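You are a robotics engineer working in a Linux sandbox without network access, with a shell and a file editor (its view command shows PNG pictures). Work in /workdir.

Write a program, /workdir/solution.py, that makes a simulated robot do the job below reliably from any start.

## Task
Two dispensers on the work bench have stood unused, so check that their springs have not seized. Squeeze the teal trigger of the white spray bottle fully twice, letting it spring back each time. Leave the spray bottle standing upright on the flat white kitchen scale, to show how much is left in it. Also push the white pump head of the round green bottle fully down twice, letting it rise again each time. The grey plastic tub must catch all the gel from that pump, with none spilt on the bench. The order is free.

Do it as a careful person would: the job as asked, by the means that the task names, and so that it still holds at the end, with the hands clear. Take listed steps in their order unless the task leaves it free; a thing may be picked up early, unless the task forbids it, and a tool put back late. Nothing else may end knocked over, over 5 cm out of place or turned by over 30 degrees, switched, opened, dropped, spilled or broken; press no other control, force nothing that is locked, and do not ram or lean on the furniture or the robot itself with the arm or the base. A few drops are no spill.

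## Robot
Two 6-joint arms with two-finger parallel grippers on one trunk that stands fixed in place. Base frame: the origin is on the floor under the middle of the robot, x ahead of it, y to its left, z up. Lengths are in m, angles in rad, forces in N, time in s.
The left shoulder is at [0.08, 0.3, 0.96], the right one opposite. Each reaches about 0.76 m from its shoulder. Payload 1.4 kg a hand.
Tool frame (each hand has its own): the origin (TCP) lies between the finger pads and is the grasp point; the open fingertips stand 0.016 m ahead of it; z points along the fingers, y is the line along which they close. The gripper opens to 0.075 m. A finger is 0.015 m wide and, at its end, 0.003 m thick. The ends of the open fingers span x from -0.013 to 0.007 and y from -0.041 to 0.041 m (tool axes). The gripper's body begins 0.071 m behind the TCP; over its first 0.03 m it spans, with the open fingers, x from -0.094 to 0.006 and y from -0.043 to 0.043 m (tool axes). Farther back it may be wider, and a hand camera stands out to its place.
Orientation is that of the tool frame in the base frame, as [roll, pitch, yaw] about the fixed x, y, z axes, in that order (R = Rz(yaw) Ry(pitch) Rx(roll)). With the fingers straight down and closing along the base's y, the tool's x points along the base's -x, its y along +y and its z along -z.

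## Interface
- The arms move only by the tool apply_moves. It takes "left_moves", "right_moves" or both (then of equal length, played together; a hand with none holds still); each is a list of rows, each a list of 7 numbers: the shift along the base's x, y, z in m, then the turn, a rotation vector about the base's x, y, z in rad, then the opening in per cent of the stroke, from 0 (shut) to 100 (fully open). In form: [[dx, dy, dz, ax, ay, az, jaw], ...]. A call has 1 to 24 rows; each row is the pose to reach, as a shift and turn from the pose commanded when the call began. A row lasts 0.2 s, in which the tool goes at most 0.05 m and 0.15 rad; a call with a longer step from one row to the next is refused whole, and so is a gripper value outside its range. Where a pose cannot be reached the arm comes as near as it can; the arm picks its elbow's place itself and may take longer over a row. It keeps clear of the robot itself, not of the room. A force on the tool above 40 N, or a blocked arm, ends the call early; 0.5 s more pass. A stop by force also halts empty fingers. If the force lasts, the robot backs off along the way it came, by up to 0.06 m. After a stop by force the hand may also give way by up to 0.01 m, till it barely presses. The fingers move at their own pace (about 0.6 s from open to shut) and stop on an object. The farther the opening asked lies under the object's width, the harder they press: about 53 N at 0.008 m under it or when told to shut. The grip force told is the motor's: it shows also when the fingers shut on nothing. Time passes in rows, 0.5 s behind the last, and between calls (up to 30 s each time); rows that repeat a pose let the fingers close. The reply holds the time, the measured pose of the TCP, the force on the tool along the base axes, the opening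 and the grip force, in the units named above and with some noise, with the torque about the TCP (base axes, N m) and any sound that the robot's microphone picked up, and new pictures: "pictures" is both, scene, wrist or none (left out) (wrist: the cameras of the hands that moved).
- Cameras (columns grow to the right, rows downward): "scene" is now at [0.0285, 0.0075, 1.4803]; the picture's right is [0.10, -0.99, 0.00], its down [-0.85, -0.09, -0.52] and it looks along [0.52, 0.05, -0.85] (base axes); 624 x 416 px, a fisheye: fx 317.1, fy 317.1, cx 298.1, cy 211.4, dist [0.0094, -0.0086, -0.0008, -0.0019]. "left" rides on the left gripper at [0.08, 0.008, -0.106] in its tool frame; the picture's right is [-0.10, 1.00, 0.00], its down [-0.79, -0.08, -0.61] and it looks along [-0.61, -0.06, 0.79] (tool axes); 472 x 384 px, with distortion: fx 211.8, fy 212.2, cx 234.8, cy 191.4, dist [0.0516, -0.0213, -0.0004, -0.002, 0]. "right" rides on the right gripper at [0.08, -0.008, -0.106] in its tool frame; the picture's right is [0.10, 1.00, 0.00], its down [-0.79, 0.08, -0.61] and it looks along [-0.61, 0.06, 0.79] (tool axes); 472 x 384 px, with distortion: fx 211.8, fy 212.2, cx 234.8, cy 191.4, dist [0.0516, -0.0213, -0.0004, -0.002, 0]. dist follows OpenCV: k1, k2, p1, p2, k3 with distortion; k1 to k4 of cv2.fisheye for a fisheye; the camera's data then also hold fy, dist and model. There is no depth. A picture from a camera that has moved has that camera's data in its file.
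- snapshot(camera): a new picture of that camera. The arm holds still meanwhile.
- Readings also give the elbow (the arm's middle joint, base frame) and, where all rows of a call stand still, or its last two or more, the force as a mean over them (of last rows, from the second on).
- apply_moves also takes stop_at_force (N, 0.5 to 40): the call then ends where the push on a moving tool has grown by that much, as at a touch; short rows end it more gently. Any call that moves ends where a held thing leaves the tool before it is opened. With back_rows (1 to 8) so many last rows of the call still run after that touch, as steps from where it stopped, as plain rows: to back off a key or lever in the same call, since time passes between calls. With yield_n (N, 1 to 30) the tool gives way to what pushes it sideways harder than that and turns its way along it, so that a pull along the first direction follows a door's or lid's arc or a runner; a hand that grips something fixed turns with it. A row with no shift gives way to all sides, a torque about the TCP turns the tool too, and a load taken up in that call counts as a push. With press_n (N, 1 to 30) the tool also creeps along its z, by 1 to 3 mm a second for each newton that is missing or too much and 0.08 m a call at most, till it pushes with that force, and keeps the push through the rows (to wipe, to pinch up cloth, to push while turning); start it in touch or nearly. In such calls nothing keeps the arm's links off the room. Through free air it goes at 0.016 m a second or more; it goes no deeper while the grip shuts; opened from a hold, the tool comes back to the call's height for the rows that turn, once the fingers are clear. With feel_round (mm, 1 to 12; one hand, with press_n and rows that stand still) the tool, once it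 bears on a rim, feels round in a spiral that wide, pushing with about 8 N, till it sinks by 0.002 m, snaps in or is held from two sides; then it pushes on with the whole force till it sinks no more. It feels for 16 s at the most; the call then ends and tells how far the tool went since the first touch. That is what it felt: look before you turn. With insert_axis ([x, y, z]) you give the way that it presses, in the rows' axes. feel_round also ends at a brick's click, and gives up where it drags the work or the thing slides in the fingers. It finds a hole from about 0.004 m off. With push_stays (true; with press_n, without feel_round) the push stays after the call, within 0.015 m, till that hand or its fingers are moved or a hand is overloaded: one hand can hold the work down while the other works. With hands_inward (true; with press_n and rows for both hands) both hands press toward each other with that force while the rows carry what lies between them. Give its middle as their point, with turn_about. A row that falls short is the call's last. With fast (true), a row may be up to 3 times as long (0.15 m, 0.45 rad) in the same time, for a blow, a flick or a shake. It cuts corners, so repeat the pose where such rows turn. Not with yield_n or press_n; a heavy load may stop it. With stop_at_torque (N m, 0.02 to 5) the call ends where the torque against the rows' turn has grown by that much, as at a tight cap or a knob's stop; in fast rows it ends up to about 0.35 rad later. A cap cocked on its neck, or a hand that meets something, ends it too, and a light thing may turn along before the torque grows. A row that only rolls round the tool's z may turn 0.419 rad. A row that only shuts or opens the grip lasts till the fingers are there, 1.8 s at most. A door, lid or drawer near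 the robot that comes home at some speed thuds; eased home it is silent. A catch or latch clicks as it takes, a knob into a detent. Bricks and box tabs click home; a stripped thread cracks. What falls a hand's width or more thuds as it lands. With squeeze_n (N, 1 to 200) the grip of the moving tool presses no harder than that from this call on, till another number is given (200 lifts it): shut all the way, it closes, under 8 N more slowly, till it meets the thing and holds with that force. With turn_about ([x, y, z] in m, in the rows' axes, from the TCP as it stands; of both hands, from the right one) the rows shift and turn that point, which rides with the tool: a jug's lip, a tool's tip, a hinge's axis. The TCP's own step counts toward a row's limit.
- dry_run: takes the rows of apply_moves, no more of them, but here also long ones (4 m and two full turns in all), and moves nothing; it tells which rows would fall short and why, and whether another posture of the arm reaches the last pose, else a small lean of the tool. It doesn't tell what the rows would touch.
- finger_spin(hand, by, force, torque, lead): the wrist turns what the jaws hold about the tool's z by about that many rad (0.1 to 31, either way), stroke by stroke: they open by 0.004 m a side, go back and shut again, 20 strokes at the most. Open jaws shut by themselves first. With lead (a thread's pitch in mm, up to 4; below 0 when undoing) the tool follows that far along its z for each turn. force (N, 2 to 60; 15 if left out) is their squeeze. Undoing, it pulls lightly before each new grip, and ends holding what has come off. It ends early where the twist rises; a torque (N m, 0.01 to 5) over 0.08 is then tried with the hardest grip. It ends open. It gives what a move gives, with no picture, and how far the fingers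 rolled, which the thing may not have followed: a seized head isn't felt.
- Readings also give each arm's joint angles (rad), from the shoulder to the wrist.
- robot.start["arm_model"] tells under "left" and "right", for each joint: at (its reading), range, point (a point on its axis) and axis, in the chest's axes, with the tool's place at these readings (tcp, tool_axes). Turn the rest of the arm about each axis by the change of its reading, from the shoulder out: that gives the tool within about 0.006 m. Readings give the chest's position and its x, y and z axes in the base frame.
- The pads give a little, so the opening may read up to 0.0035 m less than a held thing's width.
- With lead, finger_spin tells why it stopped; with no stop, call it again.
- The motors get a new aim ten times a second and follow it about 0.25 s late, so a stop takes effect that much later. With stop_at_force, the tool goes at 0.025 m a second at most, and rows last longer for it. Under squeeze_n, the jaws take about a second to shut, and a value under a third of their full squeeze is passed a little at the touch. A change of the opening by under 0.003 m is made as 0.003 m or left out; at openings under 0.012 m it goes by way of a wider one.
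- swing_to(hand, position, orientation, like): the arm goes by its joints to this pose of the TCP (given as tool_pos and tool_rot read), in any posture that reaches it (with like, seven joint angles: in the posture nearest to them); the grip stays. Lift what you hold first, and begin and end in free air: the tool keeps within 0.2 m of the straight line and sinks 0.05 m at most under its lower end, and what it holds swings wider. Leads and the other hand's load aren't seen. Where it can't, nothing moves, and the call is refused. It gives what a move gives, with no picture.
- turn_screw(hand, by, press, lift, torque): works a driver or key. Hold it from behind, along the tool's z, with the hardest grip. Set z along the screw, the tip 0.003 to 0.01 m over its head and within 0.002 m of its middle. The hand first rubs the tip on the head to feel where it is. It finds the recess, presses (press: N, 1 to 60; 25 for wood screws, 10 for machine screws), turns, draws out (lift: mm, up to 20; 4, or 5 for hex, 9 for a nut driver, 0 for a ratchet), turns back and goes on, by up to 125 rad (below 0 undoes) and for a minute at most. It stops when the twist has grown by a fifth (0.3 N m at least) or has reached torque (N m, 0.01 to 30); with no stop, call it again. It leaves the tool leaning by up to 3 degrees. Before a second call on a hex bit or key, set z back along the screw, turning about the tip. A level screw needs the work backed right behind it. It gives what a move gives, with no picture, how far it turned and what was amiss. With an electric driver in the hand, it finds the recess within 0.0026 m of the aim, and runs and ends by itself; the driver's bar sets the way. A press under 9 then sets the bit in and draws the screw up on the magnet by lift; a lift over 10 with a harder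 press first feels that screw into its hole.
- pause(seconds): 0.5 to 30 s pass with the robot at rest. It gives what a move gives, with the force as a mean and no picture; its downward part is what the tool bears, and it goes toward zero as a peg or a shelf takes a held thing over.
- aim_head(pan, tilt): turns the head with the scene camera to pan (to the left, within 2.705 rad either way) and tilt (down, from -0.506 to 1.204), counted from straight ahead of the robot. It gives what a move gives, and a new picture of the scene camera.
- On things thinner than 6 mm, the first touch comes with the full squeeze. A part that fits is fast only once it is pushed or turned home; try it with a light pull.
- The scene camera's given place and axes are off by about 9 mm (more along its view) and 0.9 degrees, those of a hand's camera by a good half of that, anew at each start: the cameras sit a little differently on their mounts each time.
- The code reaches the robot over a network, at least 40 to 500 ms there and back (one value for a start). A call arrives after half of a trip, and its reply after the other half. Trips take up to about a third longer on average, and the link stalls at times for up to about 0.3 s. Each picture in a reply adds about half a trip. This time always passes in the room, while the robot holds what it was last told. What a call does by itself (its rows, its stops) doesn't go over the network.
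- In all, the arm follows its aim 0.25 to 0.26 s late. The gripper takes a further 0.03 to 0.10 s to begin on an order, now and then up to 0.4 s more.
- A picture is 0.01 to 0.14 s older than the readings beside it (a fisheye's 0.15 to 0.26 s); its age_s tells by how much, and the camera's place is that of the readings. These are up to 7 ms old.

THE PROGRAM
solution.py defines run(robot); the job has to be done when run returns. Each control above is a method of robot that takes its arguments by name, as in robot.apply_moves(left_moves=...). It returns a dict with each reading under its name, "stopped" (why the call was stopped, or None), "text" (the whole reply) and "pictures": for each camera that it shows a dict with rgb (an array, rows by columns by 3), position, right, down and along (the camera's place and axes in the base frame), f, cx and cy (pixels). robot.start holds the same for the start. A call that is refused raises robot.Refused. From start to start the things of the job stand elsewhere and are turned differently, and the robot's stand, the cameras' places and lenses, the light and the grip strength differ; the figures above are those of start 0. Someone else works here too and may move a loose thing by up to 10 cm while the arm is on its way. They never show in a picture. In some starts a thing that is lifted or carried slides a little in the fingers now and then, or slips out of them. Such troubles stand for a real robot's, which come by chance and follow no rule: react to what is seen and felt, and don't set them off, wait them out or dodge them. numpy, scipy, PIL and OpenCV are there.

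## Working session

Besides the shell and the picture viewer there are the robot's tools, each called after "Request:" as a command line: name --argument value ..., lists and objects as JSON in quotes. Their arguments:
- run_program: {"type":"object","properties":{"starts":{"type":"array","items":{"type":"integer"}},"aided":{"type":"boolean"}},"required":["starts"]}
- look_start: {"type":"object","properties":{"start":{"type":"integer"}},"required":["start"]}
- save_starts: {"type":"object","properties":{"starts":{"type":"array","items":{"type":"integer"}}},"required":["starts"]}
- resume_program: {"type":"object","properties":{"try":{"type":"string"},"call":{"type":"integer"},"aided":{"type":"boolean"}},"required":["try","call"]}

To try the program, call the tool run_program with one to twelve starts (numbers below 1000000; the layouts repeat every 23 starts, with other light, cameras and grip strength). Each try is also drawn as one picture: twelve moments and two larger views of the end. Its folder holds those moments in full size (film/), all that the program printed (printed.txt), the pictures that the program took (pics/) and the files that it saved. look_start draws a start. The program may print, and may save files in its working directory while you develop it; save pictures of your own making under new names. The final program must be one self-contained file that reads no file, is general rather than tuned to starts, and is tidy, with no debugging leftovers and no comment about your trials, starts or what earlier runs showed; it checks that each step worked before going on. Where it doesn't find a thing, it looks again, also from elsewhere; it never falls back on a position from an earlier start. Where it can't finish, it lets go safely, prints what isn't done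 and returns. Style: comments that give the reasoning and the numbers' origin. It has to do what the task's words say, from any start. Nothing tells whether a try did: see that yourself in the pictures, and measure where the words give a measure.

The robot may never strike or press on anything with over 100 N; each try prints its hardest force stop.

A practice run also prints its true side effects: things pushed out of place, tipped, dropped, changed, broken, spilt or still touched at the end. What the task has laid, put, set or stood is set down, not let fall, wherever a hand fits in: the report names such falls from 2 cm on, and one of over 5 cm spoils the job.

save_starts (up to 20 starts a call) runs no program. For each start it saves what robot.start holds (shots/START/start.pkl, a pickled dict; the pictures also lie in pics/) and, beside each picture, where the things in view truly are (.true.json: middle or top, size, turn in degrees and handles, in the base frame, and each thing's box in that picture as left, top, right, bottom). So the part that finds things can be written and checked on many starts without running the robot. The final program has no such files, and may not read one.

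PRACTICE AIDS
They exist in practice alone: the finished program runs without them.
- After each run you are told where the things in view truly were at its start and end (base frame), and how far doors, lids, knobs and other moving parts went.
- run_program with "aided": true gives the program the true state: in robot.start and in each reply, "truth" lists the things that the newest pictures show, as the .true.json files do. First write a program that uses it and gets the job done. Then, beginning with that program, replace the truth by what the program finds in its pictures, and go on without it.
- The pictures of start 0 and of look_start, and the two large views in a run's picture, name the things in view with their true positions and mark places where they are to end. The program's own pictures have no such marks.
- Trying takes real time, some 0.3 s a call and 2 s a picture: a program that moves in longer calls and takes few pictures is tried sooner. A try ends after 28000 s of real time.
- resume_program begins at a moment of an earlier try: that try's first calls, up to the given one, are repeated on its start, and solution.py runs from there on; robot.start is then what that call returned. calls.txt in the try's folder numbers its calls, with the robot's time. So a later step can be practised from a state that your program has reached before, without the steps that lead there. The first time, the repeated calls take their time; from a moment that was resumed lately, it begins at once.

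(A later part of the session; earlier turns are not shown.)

Request:
run_program --starts '[518,521,489,519,520,522,523,524]' --aided true

```text
start 518: the program ran to its end; ended at 152 s after 117 calls; force stops 0; side effects: none; picture: runs/067_start518/film.png
truly, at the start (base frame, m): spray bottle trigger middle [0.447, 0.091, 1.085], turned to -0.0 degrees (shut 0.0, open 20.0); spray bottle middle [0.474, 0.067, 0.995], turned -42.0 degrees; kitchen scale pan top [0.548, 0.26, 0.878], turned -90.0 degrees; stain gel pump middle [0.592, -0.15, 1.038], slid to -0.0 (shut 0.0, open 0.013); kitchen scale tare button middle [0.444, 0.205, 0.879], slid to -0.0 (shut 0.0, open 0.002); kitchen scale middle [0.53, 0.26, 0.869], turned -90.0 degrees; drip tub middle [0.57, -0.2, 0.91], turned 90.0 degrees; stain gel pump bottle middle [0.57, -0.15, 0.934], turned 90.0 degrees; sponge middle [0.7, 0.32, 0.876]; face cloth middle [0.53, 0.679, 0.863], its own corners [[0.621, 0.572, 0.863], [0.638, 0.768, 0.863], [0.442, 0.783, 0.863], [0.422, 0.59, 0.864]], 100% lying open; docket pad middle [0.72, -0.42, 0.864], turned -90.0 degrees; enamel bowl middle [0.82, 0.23, 0.888], turned 90.0 degrees; dosing cup middle [0.82, 0.4, 0.898], turned -90.0 degrees; soap end middle [0.76, 0.06, 0.863], turned 110.0 degrees
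truly, at the end (base frame, m): spray bottle trigger middle [0.512, 0.302, 1.103], turned to -0.0 degrees (shut 0.0, open 20.0); spray bottle middle [0.531, 0.271, 1.013], turned -59.0 degrees; stain gel pump middle [0.592, -0.15, 1.038], slid to -0.0 (shut 0.0, open 0.013); kitchen scale middle [0.53, 0.26, 0.869], turned -90.0 degrees; stain gel pump bottle middle [0.57, -0.15, 0.934], turned 90.0 degrees; drip tub middle [0.57, -0.2, 0.91], turned 90.0 degrees; sponge middle [0.7, 0.32, 0.876]; docket pad middle [0.72, -0.42, 0.864], turned -90.0 degrees
truly, parts that move: spray bottle trigger turns from 0 (shut) to 20 (open) degrees: -0 at the start, -0 to 20 on the way, -0 at the end; stain gel pump slides from 0 (shut) to 13 (open) mm: -0 at the start, -0 to -0 on the way, -0 at the end; kitchen scale tare button slides from 0 (shut) to 2 (open) mm: -0 at the start, -0 to -0 on the way, -0 at the end; bobble remover switch turns from 0 (shut) to 50 (open) degrees: -0 at the start, -0 to -0 on the way, -0 at the end
skew  0 | 64: gap 49.6 F 17 C seen 1.00 true 19.2 dyaw -2 | 60: gap 48.5 F 34 - seen 1.02 true 20.0 dyaw -2 | 56: gap 47.4 F 53 - seen 1.15 true 20.0 dyaw -3
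skew  0 | 64: gap 50.0 F 18 C seen 0.98 true 19.9 dyaw -2 | 60: gap 49.6 F 35 - seen 0.99 true 20.0 dyaw -2 | 56: gap 48.1 F 54 - seen 1.98 true 20.0 dyaw -3
skew  0 | 62: gap 48.8 F 21 C seen 0.97 true 20.0 dyaw -2 | 58: gap 48.1 F 33 - seen 1.00 true 20.0 dyaw -2
skew  0 | 60: gap 48.1 F 28 C seen 0.97 true 20.0 dyaw -2

start 521: the program ran to its end; ended at 290 s after 167 calls; force stops 0; side effects: none; picture: runs/067_start521/film.png
truly, at the start (base frame, m): spray bottle trigger middle [0.407, 0.157, 1.085], turned to -0.0 degrees (shut 0.0, open 20.0); spray bottle middle [0.444, 0.156, 0.995], turned -2.0 degrees; stain gel pump middle [0.592, -0.1, 1.038], slid to -0.0 (shut 0.0, open 0.013); kitchen scale tare button middle [0.444, 0.255, 0.879], slid to -0.0 (shut 0.0, open 0.002); kitchen scale middle [0.53, 0.31, 0.869], turned -90.0 degrees; drip tub middle [0.57, -0.15, 0.91], turned 90.0 degrees; sponge middle [0.7, 0.37, 0.876]; stain gel pump bottle middle [0.57, -0.1, 0.934], turned 90.0 degrees; soap end middle [0.73, 0.18, 0.867], turned 60.0 degrees; soap end middle [0.76, 0.11, 0.863], turned 110.0 degrees; docket pad middle [0.72, -0.37, 0.864], turned -90.0 degrees; enamel bowl middle [0.82, 0.28, 0.888], turned 90.0 degrees; dosing cup middle [0.82, 0.45, 0.898], turned -90.0 degrees
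truly, at the end (base frame, m): spray bottle trigger middle [0.521, 0.287, 1.103], turned to -0.0 degrees (shut 0.0, open 20.0); spray bottle middle [0.548, 0.311, 1.013], turned 41.0 degrees; stain gel pump middle [0.592, -0.1, 1.038], slid to -0.0 (shut 0.0, open 0.013); kitchen scale middle [0.53, 0.31, 0.869], turned -90.0 degrees; drip tub middle [0.57, -0.15, 0.91], turned 90.0 degrees; stain gel pump bottle middle [0.57, -0.1, 0.934], turned 90.0 degrees; sponge middle [0.7, 0.37, 0.876]
truly, parts that move: spray bottle trigger turns from 0 (shut) to 20 (open) degrees: -0 at the start, -0 to 20 on the way, -0 at the end; stain gel pump slides from 0 (shut) to 13 (open) mm: -0 at the start, -0 to -0 on the way, -0 at the end; kitchen scale tare button slides from 0 (shut) to 2 (open) mm: -0 at the start, -0 to -0 on the way, -0 at the end; bobble remover switch turns from 0 (shut) to 50 (open) degrees: -0 at the start, -0 to -0 on the way, -0 at the end
skew  1 | 64: gap 50.0 F 16 C seen 1.11 true 20.0 dyaw 1 | 60: gap 49.3 F 28 - seen 1.12 true 20.0 dyaw 1 | 56: gap 47.9 F 49 - seen 1.13 true 20.0 dyaw 3
skew -0 | 64: gap 52.2 F 32 C seen 1.11 true 20.0 dyaw -1 | 60: gap 52.0 F 52 - seen 1.10 true 20.0 dyaw -1 | 56: gap 52.0 F 52 - seen 1.10 true 20.0 dyaw -1
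skew -0 | 62: gap 52.1 F 41 C seen 1.10 true 20.0 dyaw -1 | 58: gap 52.0 F 53 - seen 1.10 true 20.0 dyaw -1
skew  0 | 60: gap 52.2 F 45 C seen 1.10 true 20.0 dyaw 0

start 489: the program ran to its end; ended at 210 s after 128 calls; force stops 0; side effects: none; picture: runs/067_start489/film.png
truly, at the start (base frame, m): spray bottle trigger middle [0.55, 0.01, 1.085], turned to -0.0 degrees (shut 0.0, open 20.0); spray bottle middle [0.563, 0.045, 0.995], turned 69.0 degrees; kitchen scale pan top [0.548, 0.26, 0.878], turned -90.0 degrees; stain gel pump middle [0.592, -0.15, 1.038], slid to -0.0 (shut 0.0, open 0.013); kitchen scale tare button middle [0.444, 0.205, 0.879], slid to -0.0 (shut 0.0, open 0.002); kitchen scale middle [0.53, 0.26, 0.869], turned -90.0 degrees; drip tub middle [0.57, -0.2, 0.91], turned 90.0 degrees; sponge middle [0.7, 0.32, 0.876]; stain gel pump bottle middle [0.57, -0.15, 0.934], turned 90.0 degrees; soap end middle [0.73, 0.13, 0.867], turned 60.0 degrees; face cloth middle [0.53, 0.679, 0.863], its own corners [[0.621, 0.572, 0.863], [0.638, 0.768, 0.863], [0.442, 0.783, 0.863], [0.422, 0.59, 0.864]], 100% lying open; enamel bowl middle [0.82, 0.23, 0.888], turned 90.0 degrees; docket pad middle [0.72, -0.42, 0.864], turned -90.0 degrees; dosing cup middle [0.82, 0.4, 0.898], turned -90.0 degrees; soap end middle [0.76, 0.06, 0.863], turned 110.0 degrees
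truly, at the end (base frame, m): spray bottle trigger middle [0.497, 0.226, 1.103], turned to -0.0 degrees (shut 0.0, open 20.0); spray bottle middle [0.527, 0.247, 1.013], turned 35.0 degrees; stain gel pump middle [0.592, -0.15, 1.038], slid to -0.0 (shut 0.0, open 0.013); kitchen scale middle [0.53, 0.26, 0.869], turned -90.0 degrees; stain gel pump bottle middle [0.57, -0.15, 0.934], turned 90.0 degrees; drip tub middle [0.57, -0.2, 0.91], turned 90.0 degrees; sponge middle [0.7, 0.32, 0.876]
truly, parts that move: spray bottle trigger turns from 0 (shut) to 20 (open) degrees: -0 at the start, -0 to 20 on the way, -0 at the end; stain gel pump slides from 0 (shut) to 13 (open) mm: -0 at the start, -0 to -0 on the way, -0 at the end; kitchen scale tare button slides from 0 (shut) to 2 (open) mm: -0 at the start, -0 to -0 on the way, -0 at the end; bobble remover switch turns from 0 (shut) to 50 (open) degrees: -0 at the start, -0 to -0 on the way, -0 at the end
skew -0 | 64: gap 50.6 F 28 C seen 1.04 true 20.0 dyaw 0 | 60: gap 49.4 F 33 - seen 1.12 true 20.0 dyaw 1 | 56: gap 48.8 F 58 - seen 1.12 true 20.0 dyaw 2
skew -0 | 64: gap 50.8 F 27 C seen 1.03 true 20.0 dyaw 0 | 60: gap 50.0 F 36 - seen 1.06 true 20.0 dyaw 0 | 56: gap 48.6 F 52 - seen 1.03 true 20.0 dyaw 1
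skew -1 | 62: gap 49.6 F 30 C seen 1.08 true 20.0 dyaw 0 | 58: gap 49.4 F 48 - seen 1.03 true 20.0 dyaw 0
skew  1 | 60: gap 49.0 F 36 C seen 1.04 true 20.0 dyaw 2

start 519: the program ran to its end; ended at 176 s after 111 calls; force stops 0; side effects: none; picture: runs/067_start519/film.png
truly, at the start (base frame, m): spray bottle trigger middle [0.446, 0.012, 1.085], turned to -0.0 degrees (shut 0.0, open 20.0); spray bottle middle [0.448, 0.049, 0.995], turned 88.0 degrees; kitchen scale pan top [0.498, 0.26, 0.878], turned -90.0 degrees; stain gel pump middle [0.542, -0.15, 1.038], slid to -0.0 (shut 0.0, open 0.013); drip tub middle [0.52, -0.2, 0.91], turned 90.0 degrees; kitchen scale middle [0.48, 0.26, 0.869], turned -90.0 degrees; stain gel pump bottle middle [0.52, -0.15, 0.934], turned 90.0 degrees; sponge middle [0.65, 0.32, 0.876]; rubber stamp middle [0.67, -0.56, 0.899], turned -90.0 degrees; soap end middle [0.68, 0.13, 0.867], turned 60.0 degrees; face cloth middle [0.48, 0.679, 0.863], its own corners [[0.571, 0.572, 0.863], [0.588, 0.768, 0.863], [0.392, 0.783, 0.863], [0.372, 0.59, 0.864]], 100% lying open; button blank dish middle [0.81, -0.44, 0.867], turned -90.0 degrees; knitted wool mat middle [0.828, -0.228, 0.863], its own corners [[0.919, -0.325, 0.863], [0.911, -0.128, 0.863], [0.742, -0.133, 0.863], [0.75, -0.33, 0.863]], 100% lying open
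truly, at the end (base frame, m): spray bottle trigger middle [0.514, 0.234, 1.103], turned to -0.0 degrees (shut 0.0, open 20.0); spray bottle middle [0.5, 0.268, 1.013], turned 113.0 degrees; kitchen scale pan top [0.498, 0.26, 0.878], turned -90.0 degrees; stain gel pump middle [0.542, -0.15, 1.038], slid to -0.0 (shut 0.0, open 0.013); kitchen scale middle [0.48, 0.26, 0.869], turned -90.0 degrees; stain gel pump bottle middle [0.52, -0.15, 0.934], turned 90.0 degrees; drip tub middle [0.52, -0.2, 0.91], turned 90.0 degrees; sponge middle [0.65, 0.32, 0.876]; docket pad middle [0.67, -0.42, 0.864], turned -90.0 degrees
truly, parts that move: spray bottle trigger turns from 0 (shut) to 20 (open) degrees: -0 at the start, -0 to 20 on the way, -0 at the end; stain gel pump slides from 0 (shut) to 13 (open) mm: -0 at the start, -0 to -0 on the way, -0 at the end; kitchen scale tare button slides from 0 (shut) to 2 (open) mm: -0 at the start, -0 to -0 on the way, -0 at the end; bobble remover switch turns from 0 (shut) to 50 (open) degrees: -0 at the start, -0 to -0 on the way, -0 at the end
skew -0 | 64: gap 52.5 F 36 C seen 1.10 true 20.0 dyaw 0 | 60: gap 52.2 F 58 - seen 1.11 true 20.0 dyaw -1 | 56: gap 52.2 F 58 - seen 1.10 true 20.0 dyaw -1
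skew  0 | 64: gap 52.2 F 31 C seen 1.09 true 20.0 dyaw -1 | 60: gap 52.0 F 60 - seen 1.08 true 20.0 dyaw -1 | 56: gap 52.0 F 60 - seen 1.08 true 20.0 dyaw -1
skew -0 | 62: gap 52.5 F 43 C seen 1.11 true 20.0 dyaw 0 | 58: gap 52.4 F 59 - seen 1.11 true 20.0 dyaw 0
skew -0 | 60: gap 51.2 F 48 C seen 1.11 true 20.0 dyaw -1

start 520: the program ran to its end; ended at 130 s after 106 calls; force stops 0; side effects: none; picture: runs/067_start520/film.png
truly, at the start (base frame, m): spray bottle trigger middle [0.505, 0.064, 1.085], turned to -0.0 degrees (shut 0.0, open 20.0); spray bottle middle [0.498, 0.1, 0.995], turned 101.0 degrees; kitchen scale pan top [0.498, 0.26, 0.878], turned -90.0 degrees; stain gel pump middle [0.542, -0.15, 1.038], slid to -0.0 (shut 0.0, open 0.013); drip tub middle [0.52, -0.2, 0.91], turned 90.0 degrees; kitchen scale middle [0.48, 0.26, 0.869], turned -90.0 degrees; stain gel pump bottle middle [0.52, -0.15, 0.934], turned 90.0 degrees; sponge middle [0.65, 0.32, 0.876]; rubber stamp middle [0.67, -0.56, 0.899], turned -90.0 degrees; face cloth middle [0.48, 0.679, 0.863], its own corners [[0.571, 0.572, 0.863], [0.588, 0.768, 0.863], [0.392, 0.783, 0.863], [0.372, 0.59, 0.864]], 100% lying open; knitted wool mat middle [0.828, -0.228, 0.863], its own corners [[0.919, -0.325, 0.863], [0.911, -0.128, 0.863], [0.742, -0.133, 0.863], [0.75, -0.33, 0.863]], 100% lying open; button blank dish middle [0.81, -0.44, 0.867], turned -90.0 degrees
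truly, at the end (base frame, m): spray bottle trigger middle [0.497, 0.227, 1.103], turned to -0.0 degrees (shut 0.0, open 20.0); spray bottle middle [0.488, 0.262, 1.013], turned 104.0 degrees; stain gel pump middle [0.542, -0.15, 1.038], slid to -0.0 (shut 0.0, open 0.013); kitchen scale middle [0.48, 0.26, 0.869], turned -90.0 degrees; stain gel pump bottle middle [0.52, -0.15, 0.934], turned 90.0 degrees; drip tub middle [0.52, -0.2, 0.91], turned 90.0 degrees; sponge middle [0.65, 0.32, 0.876]; docket pad middle [0.67, -0.42, 0.864], turned -90.0 degrees
truly, parts that move: spray bottle trigger turns from 0 (shut) to 20 (open) degrees: -0 at the start, -0 to 20 on the way, -0 at the end; stain gel pump slides from 0 (shut) to 13 (open) mm: -0 at the start, -0 to -0 on the way, -0 at the end; kitchen scale tare button slides from 0 (shut) to 2 (open) mm: -0 at the start, -0 to -0 on the way, -0 at the end; bobble remover switch turns from 0 (shut) to 50 (open) degrees: -0 at the start, -0 to -0 on the way, -0 at the end
skew  0 | 64: gap 52.5 F 40 C seen 1.07 true 20.0 dyaw 0 | 60: gap 52.5 F 50 - seen 1.07 true 20.0 dyaw 0 | 56: gap 52.5 F 50 - seen 1.07 true 20.0 dyaw 0
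skew  0 | 64: gap 52.2 F 31 C seen 1.08 true 20.0 dyaw 0 | 60: gap 52.2 F 50 - seen 1.07 true 20.0 dyaw 0 | 56: gap 52.2 F 50 - seen 1.07 true 20.0 dyaw 0
skew -0 | 62: gap 52.2 F 50 C seen 1.07 true 20.0 dyaw -2 | 58: gap 52.2 F 49 - seen 1.07 true 20.0 dyaw -2
skew -1 | 60: gap 52.2 F 50 C seen 1.09 true 20.0 dyaw 0

start 522: the program ran to its end; ended at 162 s after 103 calls; force stops 0; side effects: none; picture: runs/067_start522/film.png
truly, at the start (base frame, m): spray bottle trigger middle [0.518, 0.175, 1.085], turned to -0.0 degrees (shut 0.0, open 20.0); spray bottle middle [0.534, 0.142, 0.995], turned -64.0 degrees; kitchen scale pan top [0.498, 0.31, 0.878], turned -90.0 degrees; stain gel pump middle [0.542, -0.1, 1.038], slid to -0.0 (shut 0.0, open 0.013); kitchen scale tare button middle [0.394, 0.255, 0.879], slid to -0.0 (shut 0.0, open 0.002); drip tub middle [0.52, -0.15, 0.91], turned 90.0 degrees; kitchen scale middle [0.48, 0.31, 0.869], turned -90.0 degrees; stain gel pump bottle middle [0.52, -0.1, 0.934], turned 90.0 degrees; sponge middle [0.65, 0.37, 0.876]; rubber stamp middle [0.67, -0.51, 0.899], turned -90.0 degrees; knitted wool mat middle [0.828, -0.178, 0.863], its own corners [[0.919, -0.275, 0.863], [0.911, -0.078, 0.863], [0.742, -0.083, 0.863], [0.75, -0.28, 0.863]], 100% lying open; bobble remover middle [0.79, -0.02, 0.914], turned -90.0 degrees
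truly, at the end (base frame, m): spray bottle trigger middle [0.461, 0.345, 1.103], turned to -0.0 degrees (shut 0.0, open 20.0); spray bottle middle [0.487, 0.319, 1.013], turned -45.0 degrees; kitchen scale pan top [0.498, 0.31, 0.878], turned -90.0 degrees; stain gel pump middle [0.542, -0.1, 1.038], slid to -0.0 (shut 0.0, open 0.013); kitchen scale middle [0.48, 0.31, 0.869], turned -90.0 degrees; drip tub middle [0.52, -0.15, 0.91], turned 90.0 degrees; stain gel pump bottle middle [0.52, -0.1, 0.934], turned 90.0 degrees; sponge middle [0.65, 0.37, 0.876]; docket pad middle [0.67, -0.37, 0.864], turned -90.0 degrees; rubber stamp middle [0.67, -0.51, 0.899], turned -90.0 degrees; soap end middle [0.68, 0.18, 0.867], turned 60.0 degrees
truly, parts that move: spray bottle trigger turns from 0 (shut) to 20 (open) degrees: -0 at the start, -0 to 20 on the way, -0 at the end; stain gel pump slides from 0 (shut) to 13 (open) mm: -0 at the start, -0 to -0 on the way, -0 at the end; kitchen scale tare button slides from 0 (shut) to 2 (open) mm: -0 at the start, -0 to -0 on the way, -0 at the end; bobble remover switch turns from 0 (shut) to 50 (open) degrees: -0 at the start, -0 to -0 on the way, -0 at the end
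skew -2 | 64: gap 50.6 F 17 C seen 1.04 true 19.8 dyaw -1 | 60: gap 50.2 F 32 - seen 1.07 true 20.0 dyaw -1 | 56: gap 49.3 F 51 - seen 1.97 true 20.0 dyaw -2
skew -1 | 64: gap 52.2 F 33 C seen 1.04 true 20.0 dyaw 1 | 60: gap 51.8 F 53 - seen 1.04 true 20.0 dyaw 1 | 56: gap 51.8 F 54 - seen 1.04 true 20.0 dyaw 1
skew -0 | 62: gap 49.9 F 28 C seen 1.05 true 20.0 dyaw 0 | 58: gap 49.3 F 42 - seen 1.07 true 20.0 dyaw 0
skew -0 | 60: gap 51.2 F 48 C seen 1.06 true 20.0 dyaw 0

start 523: the program ran to its end; ended at 155 s after 118 calls; force stops 0; side effects: none; picture: runs/067_start523/film.png
truly, at the start (base frame, m): spray bottle trigger middle [0.385, 0.101, 1.085], turned to -0.0 degrees (shut 0.0, open 20.0); spray bottle middle [0.418, 0.118, 0.995], turned 28.0 degrees; kitchen scale pan top [0.498, 0.31, 0.878], turned -90.0 degrees; stain gel pump middle [0.542, -0.1, 1.038], slid to -0.0 (shut 0.0, open 0.013); kitchen scale tare button middle [0.394, 0.255, 0.879], slid to -0.0 (shut 0.0, open 0.002); drip tub middle [0.52, -0.15, 0.91], turned 90.0 degrees; kitchen scale middle [0.48, 0.31, 0.869], turned -90.0 degrees; stain gel pump bottle middle [0.52, -0.1, 0.934], turned 90.0 degrees; sponge middle [0.65, 0.37, 0.876]; rubber stamp middle [0.67, -0.51, 0.899], turned -90.0 degrees; knitted wool mat middle [0.828, -0.178, 0.863], its own corners [[0.919, -0.275, 0.863], [0.911, -0.078, 0.863], [0.742, -0.083, 0.863], [0.75, -0.28, 0.863]], 100% lying open; bobble remover middle [0.79, -0.02, 0.914], turned -90.0 degrees; soap end middle [0.71, 0.11, 0.863], turned 110.0 degrees; button blank dish middle [0.81, -0.39, 0.867], turned -90.0 degrees
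truly, at the end (base frame, m): spray bottle trigger middle [0.471, 0.281, 1.103], turned to -0.0 degrees (shut 0.0, open 20.0); spray bottle middle [0.498, 0.305, 1.013], turned 42.0 degrees; stain gel pump middle [0.542, -0.1, 1.038], slid to -0.0 (shut 0.0, open 0.013); kitchen scale middle [0.48, 0.31, 0.869], turned -90.0 degrees; drip tub middle [0.52, -0.15, 0.91], turned 90.0 degrees; stain gel pump bottle middle [0.52, -0.1, 0.934], turned 90.0 degrees; sponge middle [0.65, 0.37, 0.876]; docket pad middle [0.67, -0.37, 0.864], turned -90.0 degrees; rubber stamp middle [0.67, -0.51, 0.899], turned -90.0 degrees; soap end middle [0.68, 0.18, 0.867], turned 60.0 degrees
truly, parts that move: spray bottle trigger turns from 0 (shut) to 20 (open) degrees: -0 at the start, -0 to 20 on the way, -0 at the end; stain gel pump slides from 0 (shut) to 13 (open) mm: -0 at the start, -0 to -0 on the way, -0 at the end; kitchen scale tare button slides from 0 (shut) to 2 (open) mm: -0 at the start, -0 to -0 on the way, -0 at the end; bobble remover switch turns from 0 (shut) to 50 (open) degrees: -0 at the start, -0 to -0 on the way, -0 at the end
skew  1 | 64: gap 50.6 F 21 C seen 1.09 true 20.0 dyaw 0 | 60: gap 50.2 F 41 - seen 1.09 true 20.0 dyaw 0 | 56: gap 49.9 F 51 - seen 1.09 true 20.0 dyaw 0
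skew  0 | 64: gap 52.2 F 30 C seen 1.07 true 20.0 dyaw -1 | 60: gap 51.8 F 51 - seen 1.07 true 20.0 dyaw -1 | 56: gap 51.8 F 52 - seen 1.07 true 20.0 dyaw -1
skew -0 | 62: gap 52.2 F 52 C seen 1.07 true 20.0 dyaw -1 | 58: gap 52.2 F 51 - seen 1.07 true 20.0 dyaw -1
skew -0 | 60: gap 51.8 F 51 C seen 1.08 true 20.0 dyaw -1

start 524: the program ran to its end; ended at 164 s after 120 calls; force stops 0; side effects: none; picture: runs/067_start524/film.png
truly, at the start (base frame, m): spray bottle trigger middle [0.457, -0.003, 1.085], turned to -0.0 degrees (shut 0.0, open 20.0); spray bottle middle [0.494, 0.0, 0.995], turned 5.0 degrees; kitchen scale pan top [0.548, 0.21, 0.878], turned -90.0 degrees; stain gel pump middle [0.592, -0.2, 1.038], slid to -0.0 (shut 0.0, open 0.013); kitchen scale tare button middle [0.444, 0.155, 0.879], slid to -0.0 (shut 0.0, open 0.002); kitchen scale middle [0.53, 0.21, 0.869], turned -90.0 degrees; drip tub middle [0.57, -0.25, 0.91], turned 90.0 degrees; stain gel pump bottle middle [0.57, -0.2, 0.934], turned 90.0 degrees; sponge middle [0.7, 0.27, 0.876]; face cloth middle [0.53, 0.629, 0.863], its own corners [[0.621, 0.522, 0.863], [0.638, 0.718, 0.863], [0.442, 0.733, 0.863], [0.422, 0.54, 0.864]], 100% lying open; soap end middle [0.73, 0.08, 0.867], turned 60.0 degrees; dosing cup middle [0.82, 0.35, 0.898], turned -90.0 degrees; enamel bowl middle [0.82, 0.18, 0.888], turned 90.0 degrees; stirring paddle middle [0.72, 0.6, 0.865], turned 110.0 degrees; docket pad middle [0.72, -0.47, 0.864], turned -90.0 degrees
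truly, at the end (base frame, m): spray bottle trigger middle [0.498, 0.184, 1.103], turned to -0.0 degrees (shut 0.0, open 20.0); spray bottle middle [0.53, 0.202, 1.013], turned 30.0 degrees; stain gel pump middle [0.592, -0.2, 1.038], slid to -0.0 (shut 0.0, open 0.013); stain gel pump bottle middle [0.57, -0.2, 0.934], turned 90.0 degrees; kitchen scale middle [0.53, 0.21, 0.869], turned -90.0 degrees; drip tub middle [0.57, -0.25, 0.91], turned 90.0 degrees; sponge middle [0.7, 0.27, 0.876]; face cloth middle [0.53, 0.629, 0.863], its own corners [[0.621, 0.522, 0.863], [0.638, 0.718, 0.863], [0.442, 0.733, 0.863], [0.422, 0.54, 0.864]], 100% lying open
truly, parts that move: spray bottle trigger turns from 0 (shut) to 20 (open) degrees: -0 at the start, -0 to 20 on the way, -0 at the end; stain gel pump slides from 0 (shut) to 13 (open) mm: -0 at the start, -0 to -0 on the way, -0 at the end; kitchen scale tare button slides from 0 (shut) to 2 (open) mm: -0 at the start, -0 to -0 on the way, -0 at the end; bobble remover switch turns from 0 (shut) to 50 (open) degrees: -0 at the start, -0 to -0 on the way, -0 at the end
skew  0 | 64: gap 49.6 F 17 C seen 1.04 true 20.0 dyaw 2 | 60: gap 49.3 F 34 - seen 1.04 true 20.0 dyaw 2 | 56: gap 48.7 F 55 - seen 1.05 true 20.0 dyaw 2
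skew -0 | 64: gap 50.8 F 28 C seen 1.02 true 20.0 dyaw 0 | 60: gap 49.9 F 46 - seen 1.04 true 20.0 dyaw 1 | 56: gap 49.6 F 57 - seen 1.04 true 20.0 dyaw 1
skew -0 | 62: gap 50.2 F 31 C seen 1.01 true 20.0 dyaw 0 | 58: gap 49.0 F 56 - seen 1.06 true 20.0 dyaw 1
skew -0 | 60: gap 52.1 F 56 C seen 1.00 true 20.0 dyaw -1
```

```bash
cd /workdir && ls && cat build.sh && wc -l src/* && cat src/4_job.py
```

```text
__pycache__
build.sh
dev
m.png
m2.png
pics
runs
shots
solution.py
src
start0
sum.py
tmp
tr.sh
tr2.sh
cd /workdir; cat src/[0-9]_*.py > solution.py; [ -n "$1" ] && cat dev/dbg.py >> solution.py; [ "$1" = i ] && { echo "LEGS=$2" >> solution.py; cat dev/inject.py >> solution.py; }; python -m py_compile solution.py
   52 src/0_head.py
  116 src/1_models.py
  218 src/2_vision.py
  199 src/3_arm.py
  508 src/4_job.py
 1093 total
# ---------------------------------------------------------------- the job

BENCH, TUB_FLOOR = 0.86, 0.004
YAW = np.eye(7)[3]  # a pose's change for a turn of 1 rad
# For each thing: height of its foot, its telling colour and that patch's size, least match of a true fit.
WANTED = {SPRAY: (BENCH, "teal", 0.04, 0.65), PUMP: (BENCH + TUB_FLOOR, "green", 0.08, 0.6),
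          SCALE: (BENCH, "white", 0.17, 0.75), TUB: (BENCH, "grey", 0.3, 0.6)}
PAN = np.array([0.018, 0, 0.018])  # middle of the scale's weighing area, clear of display and key
TARE_KEY = np.array([rings((19, radius), at=(-86, -55)) for radius in (5, 15)]) / 1000  # on it and round it
OUTLET = np.array([0.113, 0, 0.163])  # of the pump's spout
PUMP_TOP = 0.185
NECK = np.array([0, 0, 0.190])  # the fingers fit between the shoulder at 183 mm and the collar at 210 mm
# Half way between the collar's back and the trigger's front. The fingers' upper edge slants; pointing
# up a little, it passes under the head's tail and still lays the flat of the pad on the trigger's knee.
TRIGGER_GRIP, TRIGGER_DIP = np.array([0.014, 0, 0.203]), -0.1
FLEX = 0.0004  # m per N by which the links bend beyond what the readings show


def lean_of(pose):
    return turn([pose[4], pose[5], 0])


def spot(model, pose, point):
    axes, foot = model.frame(pose)
    return foot + point @ axes.T


def within(model, pose, place):
    """A place in a thing's own frame."""
    axes, foot = model.frame(pose)
    return (place - foot) @ axes


def backed(pose, distance):
    place, axes = pose
    return place - distance * axes[:, 2], axes


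def right_way_round(view, scale, before):
    """The scale's pose with its dark key at the right end; where that is hidden, turned as before.

    None if neither tells: without the key, a pale folded cloth looks just the same.
    """
    def keyed(way):  # the key is about half as bright as the top
        key, top = np.median(sample(view.rgb.mean(2), view.project(spot(SCALE, way, TARE_KEY))), axis=1)
        return key < 0.8 * top and top > 120

    ways = scale, scale + np.pi * YAW
    if keyed(ways[0]) != keyed(ways[1]):
        return max(ways, key=keyed)
    return None if before is None else max(ways, key=lambda way: np.cos(way[3] - before[3]))


def slid_or(fit, view, before):
    """The best of a given fit of the spray bottle and of those where it has slid and swung in the fingers."""
    loose = [0.02, 0.02, 0.02, 0.15, 0.08, 0.08, 0]
    fit = best([fit, track(view, SPRAY, before - np.r_[0.03 * UP, np.zeros(4)], loose, 24)])
    steps = np.diag([0, 0, 0, 0.25, 0.12, 0.12, 0])[3:6]  # in yaw and lean, twice what a fit pulls in
    for _ in range(2):
        fit = best([fit] + [track(view, SPRAY, fit[0] + step, loose, 14) for step in (*steps, *-steps)])
    return fit


def on_scale(bottle, scale):
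    """Upright, with its whole foot (93 mm long) on the weighing area (140 mm wide)."""
    foot = within(SCALE, scale, spot(SPRAY, bottle, np.zeros(3))) - PAN
    return np.abs(foot[:2]).max() < 0.023 and np.hypot(*(bottle - scale)[4:6]) < 0.08


def ground_under(bottle, scale):
    """How high above the bench the bottle would stand if let down; None over the scale's edge."""
    foot = np.array([(0, 0, 0)] + rings((0, 50, 28))) / 1000
    inside = (np.array([0.109, 0.0845]) - np.abs(within(SCALE, scale, spot(SPRAY, bottle, foot))[:, :2])).min(1)
    return SCALE.height if inside[0] > 0.025 else 0.0 if inside.max() < 0 else None


def over_tub(pump, tub):
    """How far inside the tub's walls the gel will fall."""
    return (np.array([0.146, 0.167]) - np.abs(within(TUB, tub, spot(PUMP, pump, OUTLET))[:2])).min()


class Job:
    def __init__(self, robot):
        self.robot = robot
        self.left, self.right = Arm(robot, "left"), Arm(robot, "right")
        self.strokes = []  # of the pump: how deep each went, as a share of its travel
        self.rises = 0  # strokes after which the head was seen up again
        self.squeezes = 0
        self.sprung_back = True  # the trigger, after its latest squeeze
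        self.weighed = False
        self.opening = 100  # with which the left hand went round the spray bottle, and comes away again
        self.neck_level = None  # height of the left hand at the neck of the bottle that it has set down
        self.tried = []  # headings from which the spray bottle's neck was approached in vain
        self.seen = {}  # latest pose of each thing by the scene camera
        self.eye = None  # where that camera was

    # ------------------------------------------------------------ looking

    def prepare(self, arm):
        """Lifts a hand straight up (it may hang inside the tub) and calibrates its camera."""
        arm.reach(np.r_[arm.place[:2], max(arm.place[2], 1.0)], pointing(0, 1.4))
        arm.calibrate()
        self.park(arm)
        if arm.mount_match < 0.8:  # a dark background hides the black fingers; here it is another one
            arm.calibrate()

    def travel(self, arm, place, axes):
        """A long move with all joints turning evenly, but drawn back where that would sweep the spray bottle."""
        def near(place, axes):  # the nozzle stands out by 57 mm, the open fingers by 44 mm
            hand = np.linspace(place, place - 0.15 * axes[:, 2], 6)
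            return SPRAY in self.seen and np.linalg.norm((hand - self.seen[SPRAY][:3])[:, :2], axis=1).min() < 0.14

        way = []
        for joints in np.linspace(arm.joints, arm.inverse(place, axes), 10)[1:-1]:
            drawn = [backed(arm.forward(joints), distance) for distance in np.arange(0, 0.2, 0.005)]
            way.append(next((pose for pose in drawn if not near(*pose)), drawn[-1]))
        arm.reach(place, axes, way=way)

    def park(self, arm, aside=0.33):
        """Near the robot and high, where the hand hides nothing on the bench."""
        self.travel(arm, np.array([0.36, aside * arm.outward, 1.13]), pointing(0, 0.5))
        if np.abs(arm.aim - arm.joints).max() > 0.04:  # more than friction: a stop has shifted the command
            arm.forget()
        arm.parked = True

    def look(self, *models):
        """Takes a scene picture and returns those of the things that it shows."""
        view = View(self.robot.snapshot(camera="scene")["pictures"]["scene"])
        view.screens = self.left.solids() + self.right.solids()
        found, self.eye = {}, view.eye
        for model in models:  # tall things first, as they hide the flat ones
            base, colour, size, least = WANTED[model]
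            before, pose, match = self.seen.get(model), None, 0.0

            def likely(pose):
                if before is not None:  # someone may have moved it by 10 cm
                    return np.linalg.norm((pose - before)[:2]) < 0.14
                return model is not SCALE or right_way_round(view, pose, None) is not None

            if before is not None:
                pose, match = track(view, model, before, [0.015, 0.015, 0.012, 0.1, 0.04, 0.04, 0], 14)
            if match < least + 0.15:
                other = search(view, model, base, colour, size, likely)
                if model is SPRAY and before is not None:
                    other = slid_or(other, view, before)
                if other[1] > match + 0.08:  # only a clearly better fit shows that the thing has moved
                    pose, match = other
            if match > least:
                if model is SCALE:
                    pose = right_way_round(view, pose, before)
                found[model] = self.seen[model] = pose
                view.screens += model.solids(pose)
        return found

    def survey(self, *models):
        """Finds the things, if need be with the hands moved aside, the head turned, and anywhere on the bench."""
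        found = {}
        for pan, tilt, aside in ((0, 0.8, None), (0, 0.8, 0.48), (0.4, 0.8, None), (-0.4, 0.8, None), (0, 1.05, None)):
            if aside:
                self.park(self.left, aside)
                self.park(self.right, aside)
            self.robot.aim_head(pan=pan, tilt=tilt)
            found.update(self.look(*models))
            if len(found) == len(models):
                return [found[model] for model in models]
            if aside:  # no hand hides it, so where it last stood tells nothing
                for model in set(models) - set(found):
                    self.seen.pop(model, None)
        raise Setback("cannot find the " + " and the ".join(model.name for model in models if model not in found))

    def ranged(self, model, other, height):
        """A thing's pose, moved along the line of sight till its foot is this high above another's.

        Its size in the picture tells its distance only within 2 cm, too little to compare two things.
        """
        pose = self.seen[model]
        ray = pose[:3] - self.eye
        rise = height - within(other, self.seen[other], spot(model, pose, np.zeros(3)))[2]
        return pose + np.r_[ray * rise / ray[2], np.zeros(4)]

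    def line_up(self, arm, model, pose, target, tolerance, moving=False):
        """Moves to target(pose) and looks, till the hand is where it should be by what it sees."""
        for _ in range(3):
            arm.reach(*arm.eased(*target(pose)), pace=0.02)
            before, pose = pose, arm.sight(model, pose, moving=moving)
            if np.linalg.norm(pose[:3] - before[:3]) > 0.02:
                raise Setback(f"the {model.name} has moved")
            if np.linalg.norm(target(pose)[0] - arm.place) < tolerance:
                break
        if np.linalg.norm(target(pose)[0] - arm.place) > tolerance + 0.003:
            raise Setback(f"the {arm.side} hand does not come in line with the {model.name}")
        return pose

    # ------------------------------------------------------------ the pump

    def pump(self):
        """Presses the head with the side of the shut fingers, from the right.

        Fingers that point down would fold the weak wrist; lying level and turned well across the
        forearm they load it least, and their camera sees the stem.
        """
        arm = self.right
        pose, _ = self.survey(PUMP, TUB)
        top = spot(PUMP, pose, PUMP_TOP * UP)
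        # The last heading is the stiffest; the joint room that is kept covers the errors of the readings.
        headings = [h for h in np.radians(np.arange(-20, 100)) if arm.room(top, pointing(h, roll=np.pi / 2)) > 0.11]
        if not headings:
            raise Setback("the pump is out of reach")

        def touch(pose, above=0.0):
            # The flat part of the lower finger's side has its middle 3 mm beside, 5 mm under and 4 mm ahead of the TCP.
            axes = lean_of(pose) @ pointing(headings[-1], roll=np.pi / 2)
            return spot(PUMP, pose, (PUMP_TOP + above) * UP) + axes @ [0.003, 0.005, -0.004], axes

        arm.jaw = 0
        place, axes = backed(touch(pose, 0.065), 0.04)
        self.travel(arm, *arm.eased(place + 0.04 * axes[:, 0], axes))  # aside, for a view of the whole bottle
        pose = arm.sight(PUMP, pose, first=True)
        while True:
            pose = self.line_up(arm, PUMP, pose, lambda p: touch(p, 0.025), 0.003, moving=True)
            if pose[6] > 0.2:  # a sticky head may need a moment
                self.robot.pause(seconds=3)
                if arm.sight(PUMP, pose, moving=True)[6] > 0.2:
                    raise Setback("the pump head does not rise again")
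            self.rises = len(self.strokes)
            if self.rises >= 2:
                return
            if len(self.look(PUMP, TUB)) < 2 or over_tub(self.ranged(PUMP, TUB, TUB_FLOOR), self.seen[TUB]) < 0.012:
                raise Setback("the spout is not seen to be over the tub")
            self.press(pose, touch(pose))
            arm.play([arm.inverse(*touch(pose, 0.03)) + arm.bias], pace=0.02)
            if arm.lag() > 0.05:  # more than sag and friction: a stop has shifted the command
                arm.forget()
            arm.jaw = 0

    def press(self, pose, touch):
        """One stroke, in stages, watching the stem and pushing no harder than it takes."""
        arm, force, depths, blocked = self.right, 12, [0.0], False

        def push():
            goal = arm.inverse(touch[0] - (0.013 * min(force / 20, 1) + 0.0003 * force) * UP, touch[1])
            arm.play([goal + arm.bias - force * arm.give(goal)] * 3, pace=0.02)
            level = arm.place[2]
            depths.append(arm.sight(PUMP, pose - np.r_[FLEX * force * UP, np.zeros(4)], moving=True)[6])
            if arm.place[2] > level + 0.006:  # between two calls, a blocked arm gives up without a word
                arm.forget()
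                raise Setback("the right arm was blocked and has given up its push")

        push()
        if depths[-1] < 0.12:
            raise Setback("the finger has missed the pump head")
        try:
            for torque in (11.8, 13.2):  # from 13.7 N m on, the arm counts as blocked
                if depths[-1] < 0.94:  # the spring's force grows a little less than the depth does
                    force = min(force / max(depths) + 1, force + arm.spare(torque))
                    push()
            # The picture tells the depth within 0.8 mm; one more push from that near reaches the stop.
            while min(depths[-2:]) < 0.94 and arm.jaw < 60:
                arm.jaw += 12  # drives the lower finger on by 4.5 mm, while friction holds the joints
                push()
        except Setback as setback:  # the push is over, but it may have gone deep enough
            print("setback:", setback)
            blocked = "blocked" in str(setback)  # by the head's stop, even if no picture has shown it yet
        if max(depths) < 0.8 and not blocked:
            raise Setback("the pump head did not go all the way down")
        self.strokes.append(max(depths))  # the dose is out: a further stroke would be one too many

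    # ------------------------------------------------------------ the spray bottle

    def spray_step(self):
        """Does what is next for the spray bottle, or confirms that it stands on the scale, squeezed."""
        bottle, scale = self.survey(SPRAY, SCALE)
        raised = self.ranged(SPRAY, SCALE, SCALE.height)
        if ground_under(raised, scale):
            bottle = self.seen[SPRAY] = raised
        self.weighed = on_scale(bottle, scale)
        if self.weighed and self.squeezes >= 2:
            return
        ease, angle = self.trigger_side(bottle)
        ready, self.weighed = self.weighed and ease > 0.05, False
        if ready:
            self.squeeze(bottle, angle)
        else:
            self.weigh(bottle, ground_under(bottle, scale) or 0.0)

    def ease_of(self, place, heading, dip=0.0):
        """Joint room of the left arm over the last 4 cm to a grip, less if its camera nears the tub."""
        pose = place, pointing(heading, dip)
        ease = min(self.left.room(*pose), self.left.room(*backed(pose, 0.04)), 0.3)
        if TUB in self.seen:
            for distance in (0.1, 0.18):  # the camera hangs as low as the rim
                beside = (np.abs(within(TUB, self.seen[TUB], backed(pose, distance)[0])[:2]) - [0.153, 0.174]).max()
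                ease = min(ease, 8 * (beside - 0.02))
        return ease

    def trigger_side(self, bottle):
        """The ease of squeezing from the better side, and that side's angle from the nozzle."""
        grip = spot(SPRAY, bottle, TRIGGER_GRIP)
        return max((self.ease_of(grip, bottle[3] + side, TRIGGER_DIP), side) for side in (-np.pi / 2, np.pi / 2))

    def close_in(self, pose, point, angle, dip, opening, tolerance):
        """Brings the open left hand round a point of the spray bottle, at an angle from the nozzle."""
        arm = self.left

        def target(pose, back=0.0, dip=dip):
            return backed((spot(SPRAY, pose, point), lean_of(pose) @ pointing(pose[3] + angle, dip)), back)

        arm.jaw = self.opening = opening
        self.travel(arm, *arm.eased(*target(pose, 0.125, 0.25)))  # dipped, as the camera looks upward
        pose = arm.sight(SPRAY, pose, first=True)
        pose = self.line_up(arm, SPRAY, pose, lambda p: target(p, 0.075, 0.08 + dip / 2), 0.006)
        pose = self.line_up(arm, SPRAY, pose, lambda p: target(p, 0.04), tolerance)
        return self.line_up(arm, SPRAY, pose, target, tolerance), target

    def grasp(self, bottle):
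        """Shuts the left hand on the neck, from behind, in front or a side."""
        arm, neck = self.left, spot(SPRAY, bottle, NECK)

        def merit(angle):
            heading, skew = bottle[3] + angle, abs(wrap(4 * angle)) / 4
            repeats = sum(abs(wrap(heading - old)) < 0.4 for old in self.tried)
            return (self.ease_of(neck, heading) - 0.5 * skew - 0.1 * repeats
                    - 0.1 * abs(wrap(heading - arm.crosswise(neck))))

        angle = max((k * np.pi / 2 + skew for k in range(4) for skew in np.linspace(-0.3, 0.3, 9)), key=merit)
        if self.ease_of(neck, bottle[3] + angle) < -0.15:
            raise Setback("the spray bottle is out of reach")
        self.tried.append(bottle[3] + angle)
        # From the side, one finger has to pass between neck and trigger: 50 mm leave 11 mm each way.
        self.close_in(bottle, NECK, angle, 0.0, 66 if abs(np.sin(angle)) > 0.7 else 100, 0.003)
        arm.set_jaw(0)
        if not 0.022 < arm.gap < 0.037:  # the neck is 27 mm thick, the collar 31 mm
            raise Setback("the fingers have not shut on the bottle's neck")
        self.tried.pop()

    def carry(self, shift=np.zeros(3), tilt=np.zeros(3), turned=None):
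        """Moves the held bottle in a straight line and notes where it should be."""
        arm = self.left
        place, axes = arm.place, arm.axes
        if turned is None:  # so that the hand ends crosswise
            turned = wrap(arm.crosswise(place + shift) - np.arctan2(axes[1, 2], axes[0, 2]))
        shares = np.linspace(0, 1, int(max(np.linalg.norm(shift) / 0.015, abs(turned) / 0.07)) + 2)[1:]
        way = [(place + share * shift, turn_z(share * turned) @ turn(share * tilt) @ axes) for share in shares]
        arm.follow(way, pace=0.02)
        if arm.load and np.linalg.norm(arm.place - way[-1][0]) > 0.003:
            arm.reach(*way[-1], pace=0.012)
        self.seen[SPRAY] = self.seen[SPRAY] + np.r_[arm.place - place, turned, tilt[:2], 0]

    def sinking(self, gap):
        """Looks at the held bottle and tells how far it has slid down since the fingers had this gap."""
        expected = self.seen[SPRAY][:3]
        if SPRAY not in self.look(SPRAY, SCALE):  # in one picture, so that the camera's own error drops out
            return 0.025 * (abs(self.left.gap - gap) > 0.0012)  # the fingers have left the neck for the collar
        ray, expected = self.seen[SPRAY][:3] - self.eye, expected - self.eye
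        sunk = expected[2] - ray[2] * (ray[:2] @ expected[:2]) / (ray[:2] @ ray[:2])
        return sunk if sunk > 0.007 else 0.0  # up to 5 mm come from the errors of the readings

    def weigh(self, bottle, ground):
        """Takes the bottle by its neck and stands it on the scale, in short legs and low all the way."""
        arm = self.left
        hover = np.array([0.006, 0.003, 0.016])  # relieved of the weight, the hand draws back by some mm
        self.grasp(bottle)
        free_bias, height, slid = arm.bias.copy(), ground, 0.0
        weight = 7.0  # a first guess; the arm's sag tells the rest
        self.carry()  # turned while it still stands, as the straight wrist cannot lift it
        self.look(SPRAY, SCALE)
        level = arm.place[2] - height  # of the hand, with the bottle's foot on the bench
        try:
            for _ in range(20):
                bottle, scale = self.ranged(SPRAY, SCALE, height), self.seen[SCALE]
                self.seen[SPRAY], ground = bottle, ground_under(bottle, scale)
                if slid > 0.012 and ground is not None:  # across the scale's edge it could not stand
                    raise Setback("the spray bottle slides in the fingers")
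                shift = spot(SCALE, scale, PAN + NECK + hover) - spot(SPRAY, bottle, NECK)
                tilt, way = np.r_[(scale - bottle)[4:6], 0], np.linalg.norm(shift[:2])
                if way < 0.008 and np.linalg.norm(tilt) < 0.04:
                    break
                shift[:2] *= 0 if shift[2] > 0.008 else min(0.05 / way, 1)
                arm.load, gap = weight, arm.gap
                self.carry(shift, tilt)
                if arm.gap < 0.012:
                    raise Setback("the spray bottle has slipped out of the fingers")
                weight = max(arm.load, 0.9 * weight)  # the load falls off if the foot comes to rest
                slid += self.sinking(gap)
                height = arm.place[2] - FLEX * arm.load - level - slid
        finally:
            self.set_down(max(height - (ground or 0.0), 0.0), free_bias)
            if arm.gap > 0.012:
                self.neck_level = level + (ground or 0.0)
                self.straighten()
        if self.squeezes < 2:
            self.present_trigger()

    def set_down(self, drop, free_bias):
        """Lowers the hand and then stops bearing the weight: the soft joints do the rest."""
        arm = self.left
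        if arm.gap > 0.012:  # not if it has slipped out
            goal = arm.inverse(arm.place - (drop + FLEX * arm.load) * UP, arm.axes)
            arm.play([goal + arm.bias + 0.7 * arm.load * arm.give(goal), goal + free_bias, goal + free_bias], pace=0.01)
            self.seen[SPRAY] = self.seen[SPRAY] - np.r_[drop * UP, np.zeros(4)]
        arm.bias = free_bias
        arm.relax()

    def straighten(self):
        """Rights the bottle about its foot if it has swung in the fingers; let go, it might topple."""
        for _ in range(3):
            if SPRAY not in self.look(SPRAY, SCALE):
                break
            tilt = np.r_[(self.seen[SCALE] - self.seen[SPRAY])[4:6], 0]
            if np.linalg.norm(tilt) < 0.06:
                break
            self.carry(np.cross(tilt, SPRAY.height * UP), tilt, turned=0.0)
            self.left.relax()

    def present_trigger(self):
        """Turns the standing bottle by the least angle that lets the hand squeeze it, give or take 0.1 rad."""
        arm = self.left

        def merit(angle):
            ease = min(self.trigger_side(self.seen[SPRAY] + (angle + slack) * YAW)[0] for slack in (-0.1, 0.1))
            return min(ease, arm.room(arm.place, turn_z(angle) @ arm.axes), 0.12) - 0.02 * abs(angle)

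        self.carry(turned=max(np.linspace(-1.6, 1.6, 65), key=merit))
        arm.relax()

    def squeeze(self, bottle, angle):
        """Squeezes the trigger against the collar, from the side."""
        arm = self.left
        point = TRIGGER_GRIP - 0.002 * turn_z(angle)[:, 0]  # any deeper, and the finger would brush the tail
        pose, target = self.close_in(bottle, point, angle, TRIGGER_DIP, 100, 0.0022)
        while self.squeezes < 2:
            if np.linalg.norm(rotation_vector(target(pose)[1] @ arm.axes.T)) > 0.15:
                raise Setback("the fingers are askew to the trigger")
            # Collar and trigger span 61 mm at rest and 51 mm at the stop, so their middle moves back by 5 mm.
            # The openings are 48, 44 and 40 mm: harder only as needed, lest the trigger be spun off the pad.
            follow = -0.005 * SPRAY.frame(pose)[0][:, 0]
            arm.heard, self.sprung_back = "", False
            try:
                arm.set_jaw(64, follow)
                for jaw in (59, 53):
                    if "click" not in arm.heard:
                        arm.set_jaw(jaw)
            except Setback as setback:  # the squeeze is over, but it may have gone all the way
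                print("setback:", setback)
            try:
                full = "click" in arm.heard or arm.gap < 0.055 and arm.sight(SPRAY, pose, moving=True)[6] > 0.85
                self.squeezes += full
            finally:
                arm.set_jaw(100, -follow)
            pose = arm.sight(SPRAY, pose, moving=True)
            self.sprung_back = pose[6] < 0.4
            if not full:
                raise Setback("the trigger did not go all the way")
            if not self.sprung_back:
                raise Setback("the trigger does not spring back")
            if self.squeezes < 2:
                pose = self.line_up(arm, SPRAY, np.r_[pose[:6], 0], target, 0.0022)

    # ------------------------------------------------------------ leaving

    def withdraw(self, arm):
        """Lets go, takes the hand out the way it came, and parks it."""
        if arm is self.right:
            arm.relax()
            arm.follow([arm.eased(*backed((arm.place + 0.05 * UP, arm.axes), 0.03))])
        else:
            # After a slide the fingers lie right under the bottle's head and would hook it: back to the neck first.
            level, self.neck_level = self.neck_level or arm.place[2], None
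            if arm.jaw < self.opening:
                arm.jaw = min(arm.gap / 0.00075, self.opening)
                arm.set_jaw(self.opening, (level - arm.place[2]) * UP)
            if abs(level - arm.place[2]) > 0.006:
                arm.reach(np.r_[arm.place[:2], level], arm.axes, pace=0.01)
            arm.follow([arm.eased(*backed((arm.place, arm.axes), d)) for d in (0.03, 0.06, 0.09)], pace=0.02)
        self.park(arm)

    def attempt(self, step, arm):
        """Runs a step and leaves the hand clear, however the step went."""
        def leave():
            if not arm.parked:
                self.withdraw(arm)

        for action in (step, leave, leave):  # once more if the hand is stopped on its way out
            try:
                action()
            except (Setback, self.robot.Refused) as setback:
                print("setback:", setback)


def run(robot):
    job = Job(robot)
    for arm in (job.left, job.right):
        job.attempt(lambda: job.prepare(arm), arm)
    # Each attempt looks first and takes up the work where it stands; the spare ones are for setbacks.
    for _ in range(5):
        if job.rises < 2:
            job.attempt(job.pump, job.right)
    for _ in range(12):
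        if not (job.weighed and job.squeezes >= 2):
            job.attempt(job.spray_step, job.left)
    pumps = sum(depth > 0.92 for depth in job.strokes)  # at the stop, the picture tells 0.93 or more
    checks = ((pumps >= 2, f"the pump was seen fully down {pumps} of 2 times"),
              (job.rises == len(job.strokes), "the pump head was not seen to rise again"),
              (job.squeezes >= 2, f"the trigger was squeezed {job.squeezes} of 2 times"),
              (job.sprung_back, "the trigger was not seen to spring back"),
              (job.weighed, "the spray bottle was not seen on the scale"))
    undone = [text for done, text in checks if not done]
    print("not done: " + "; ".join(undone) if undone else "done")
```

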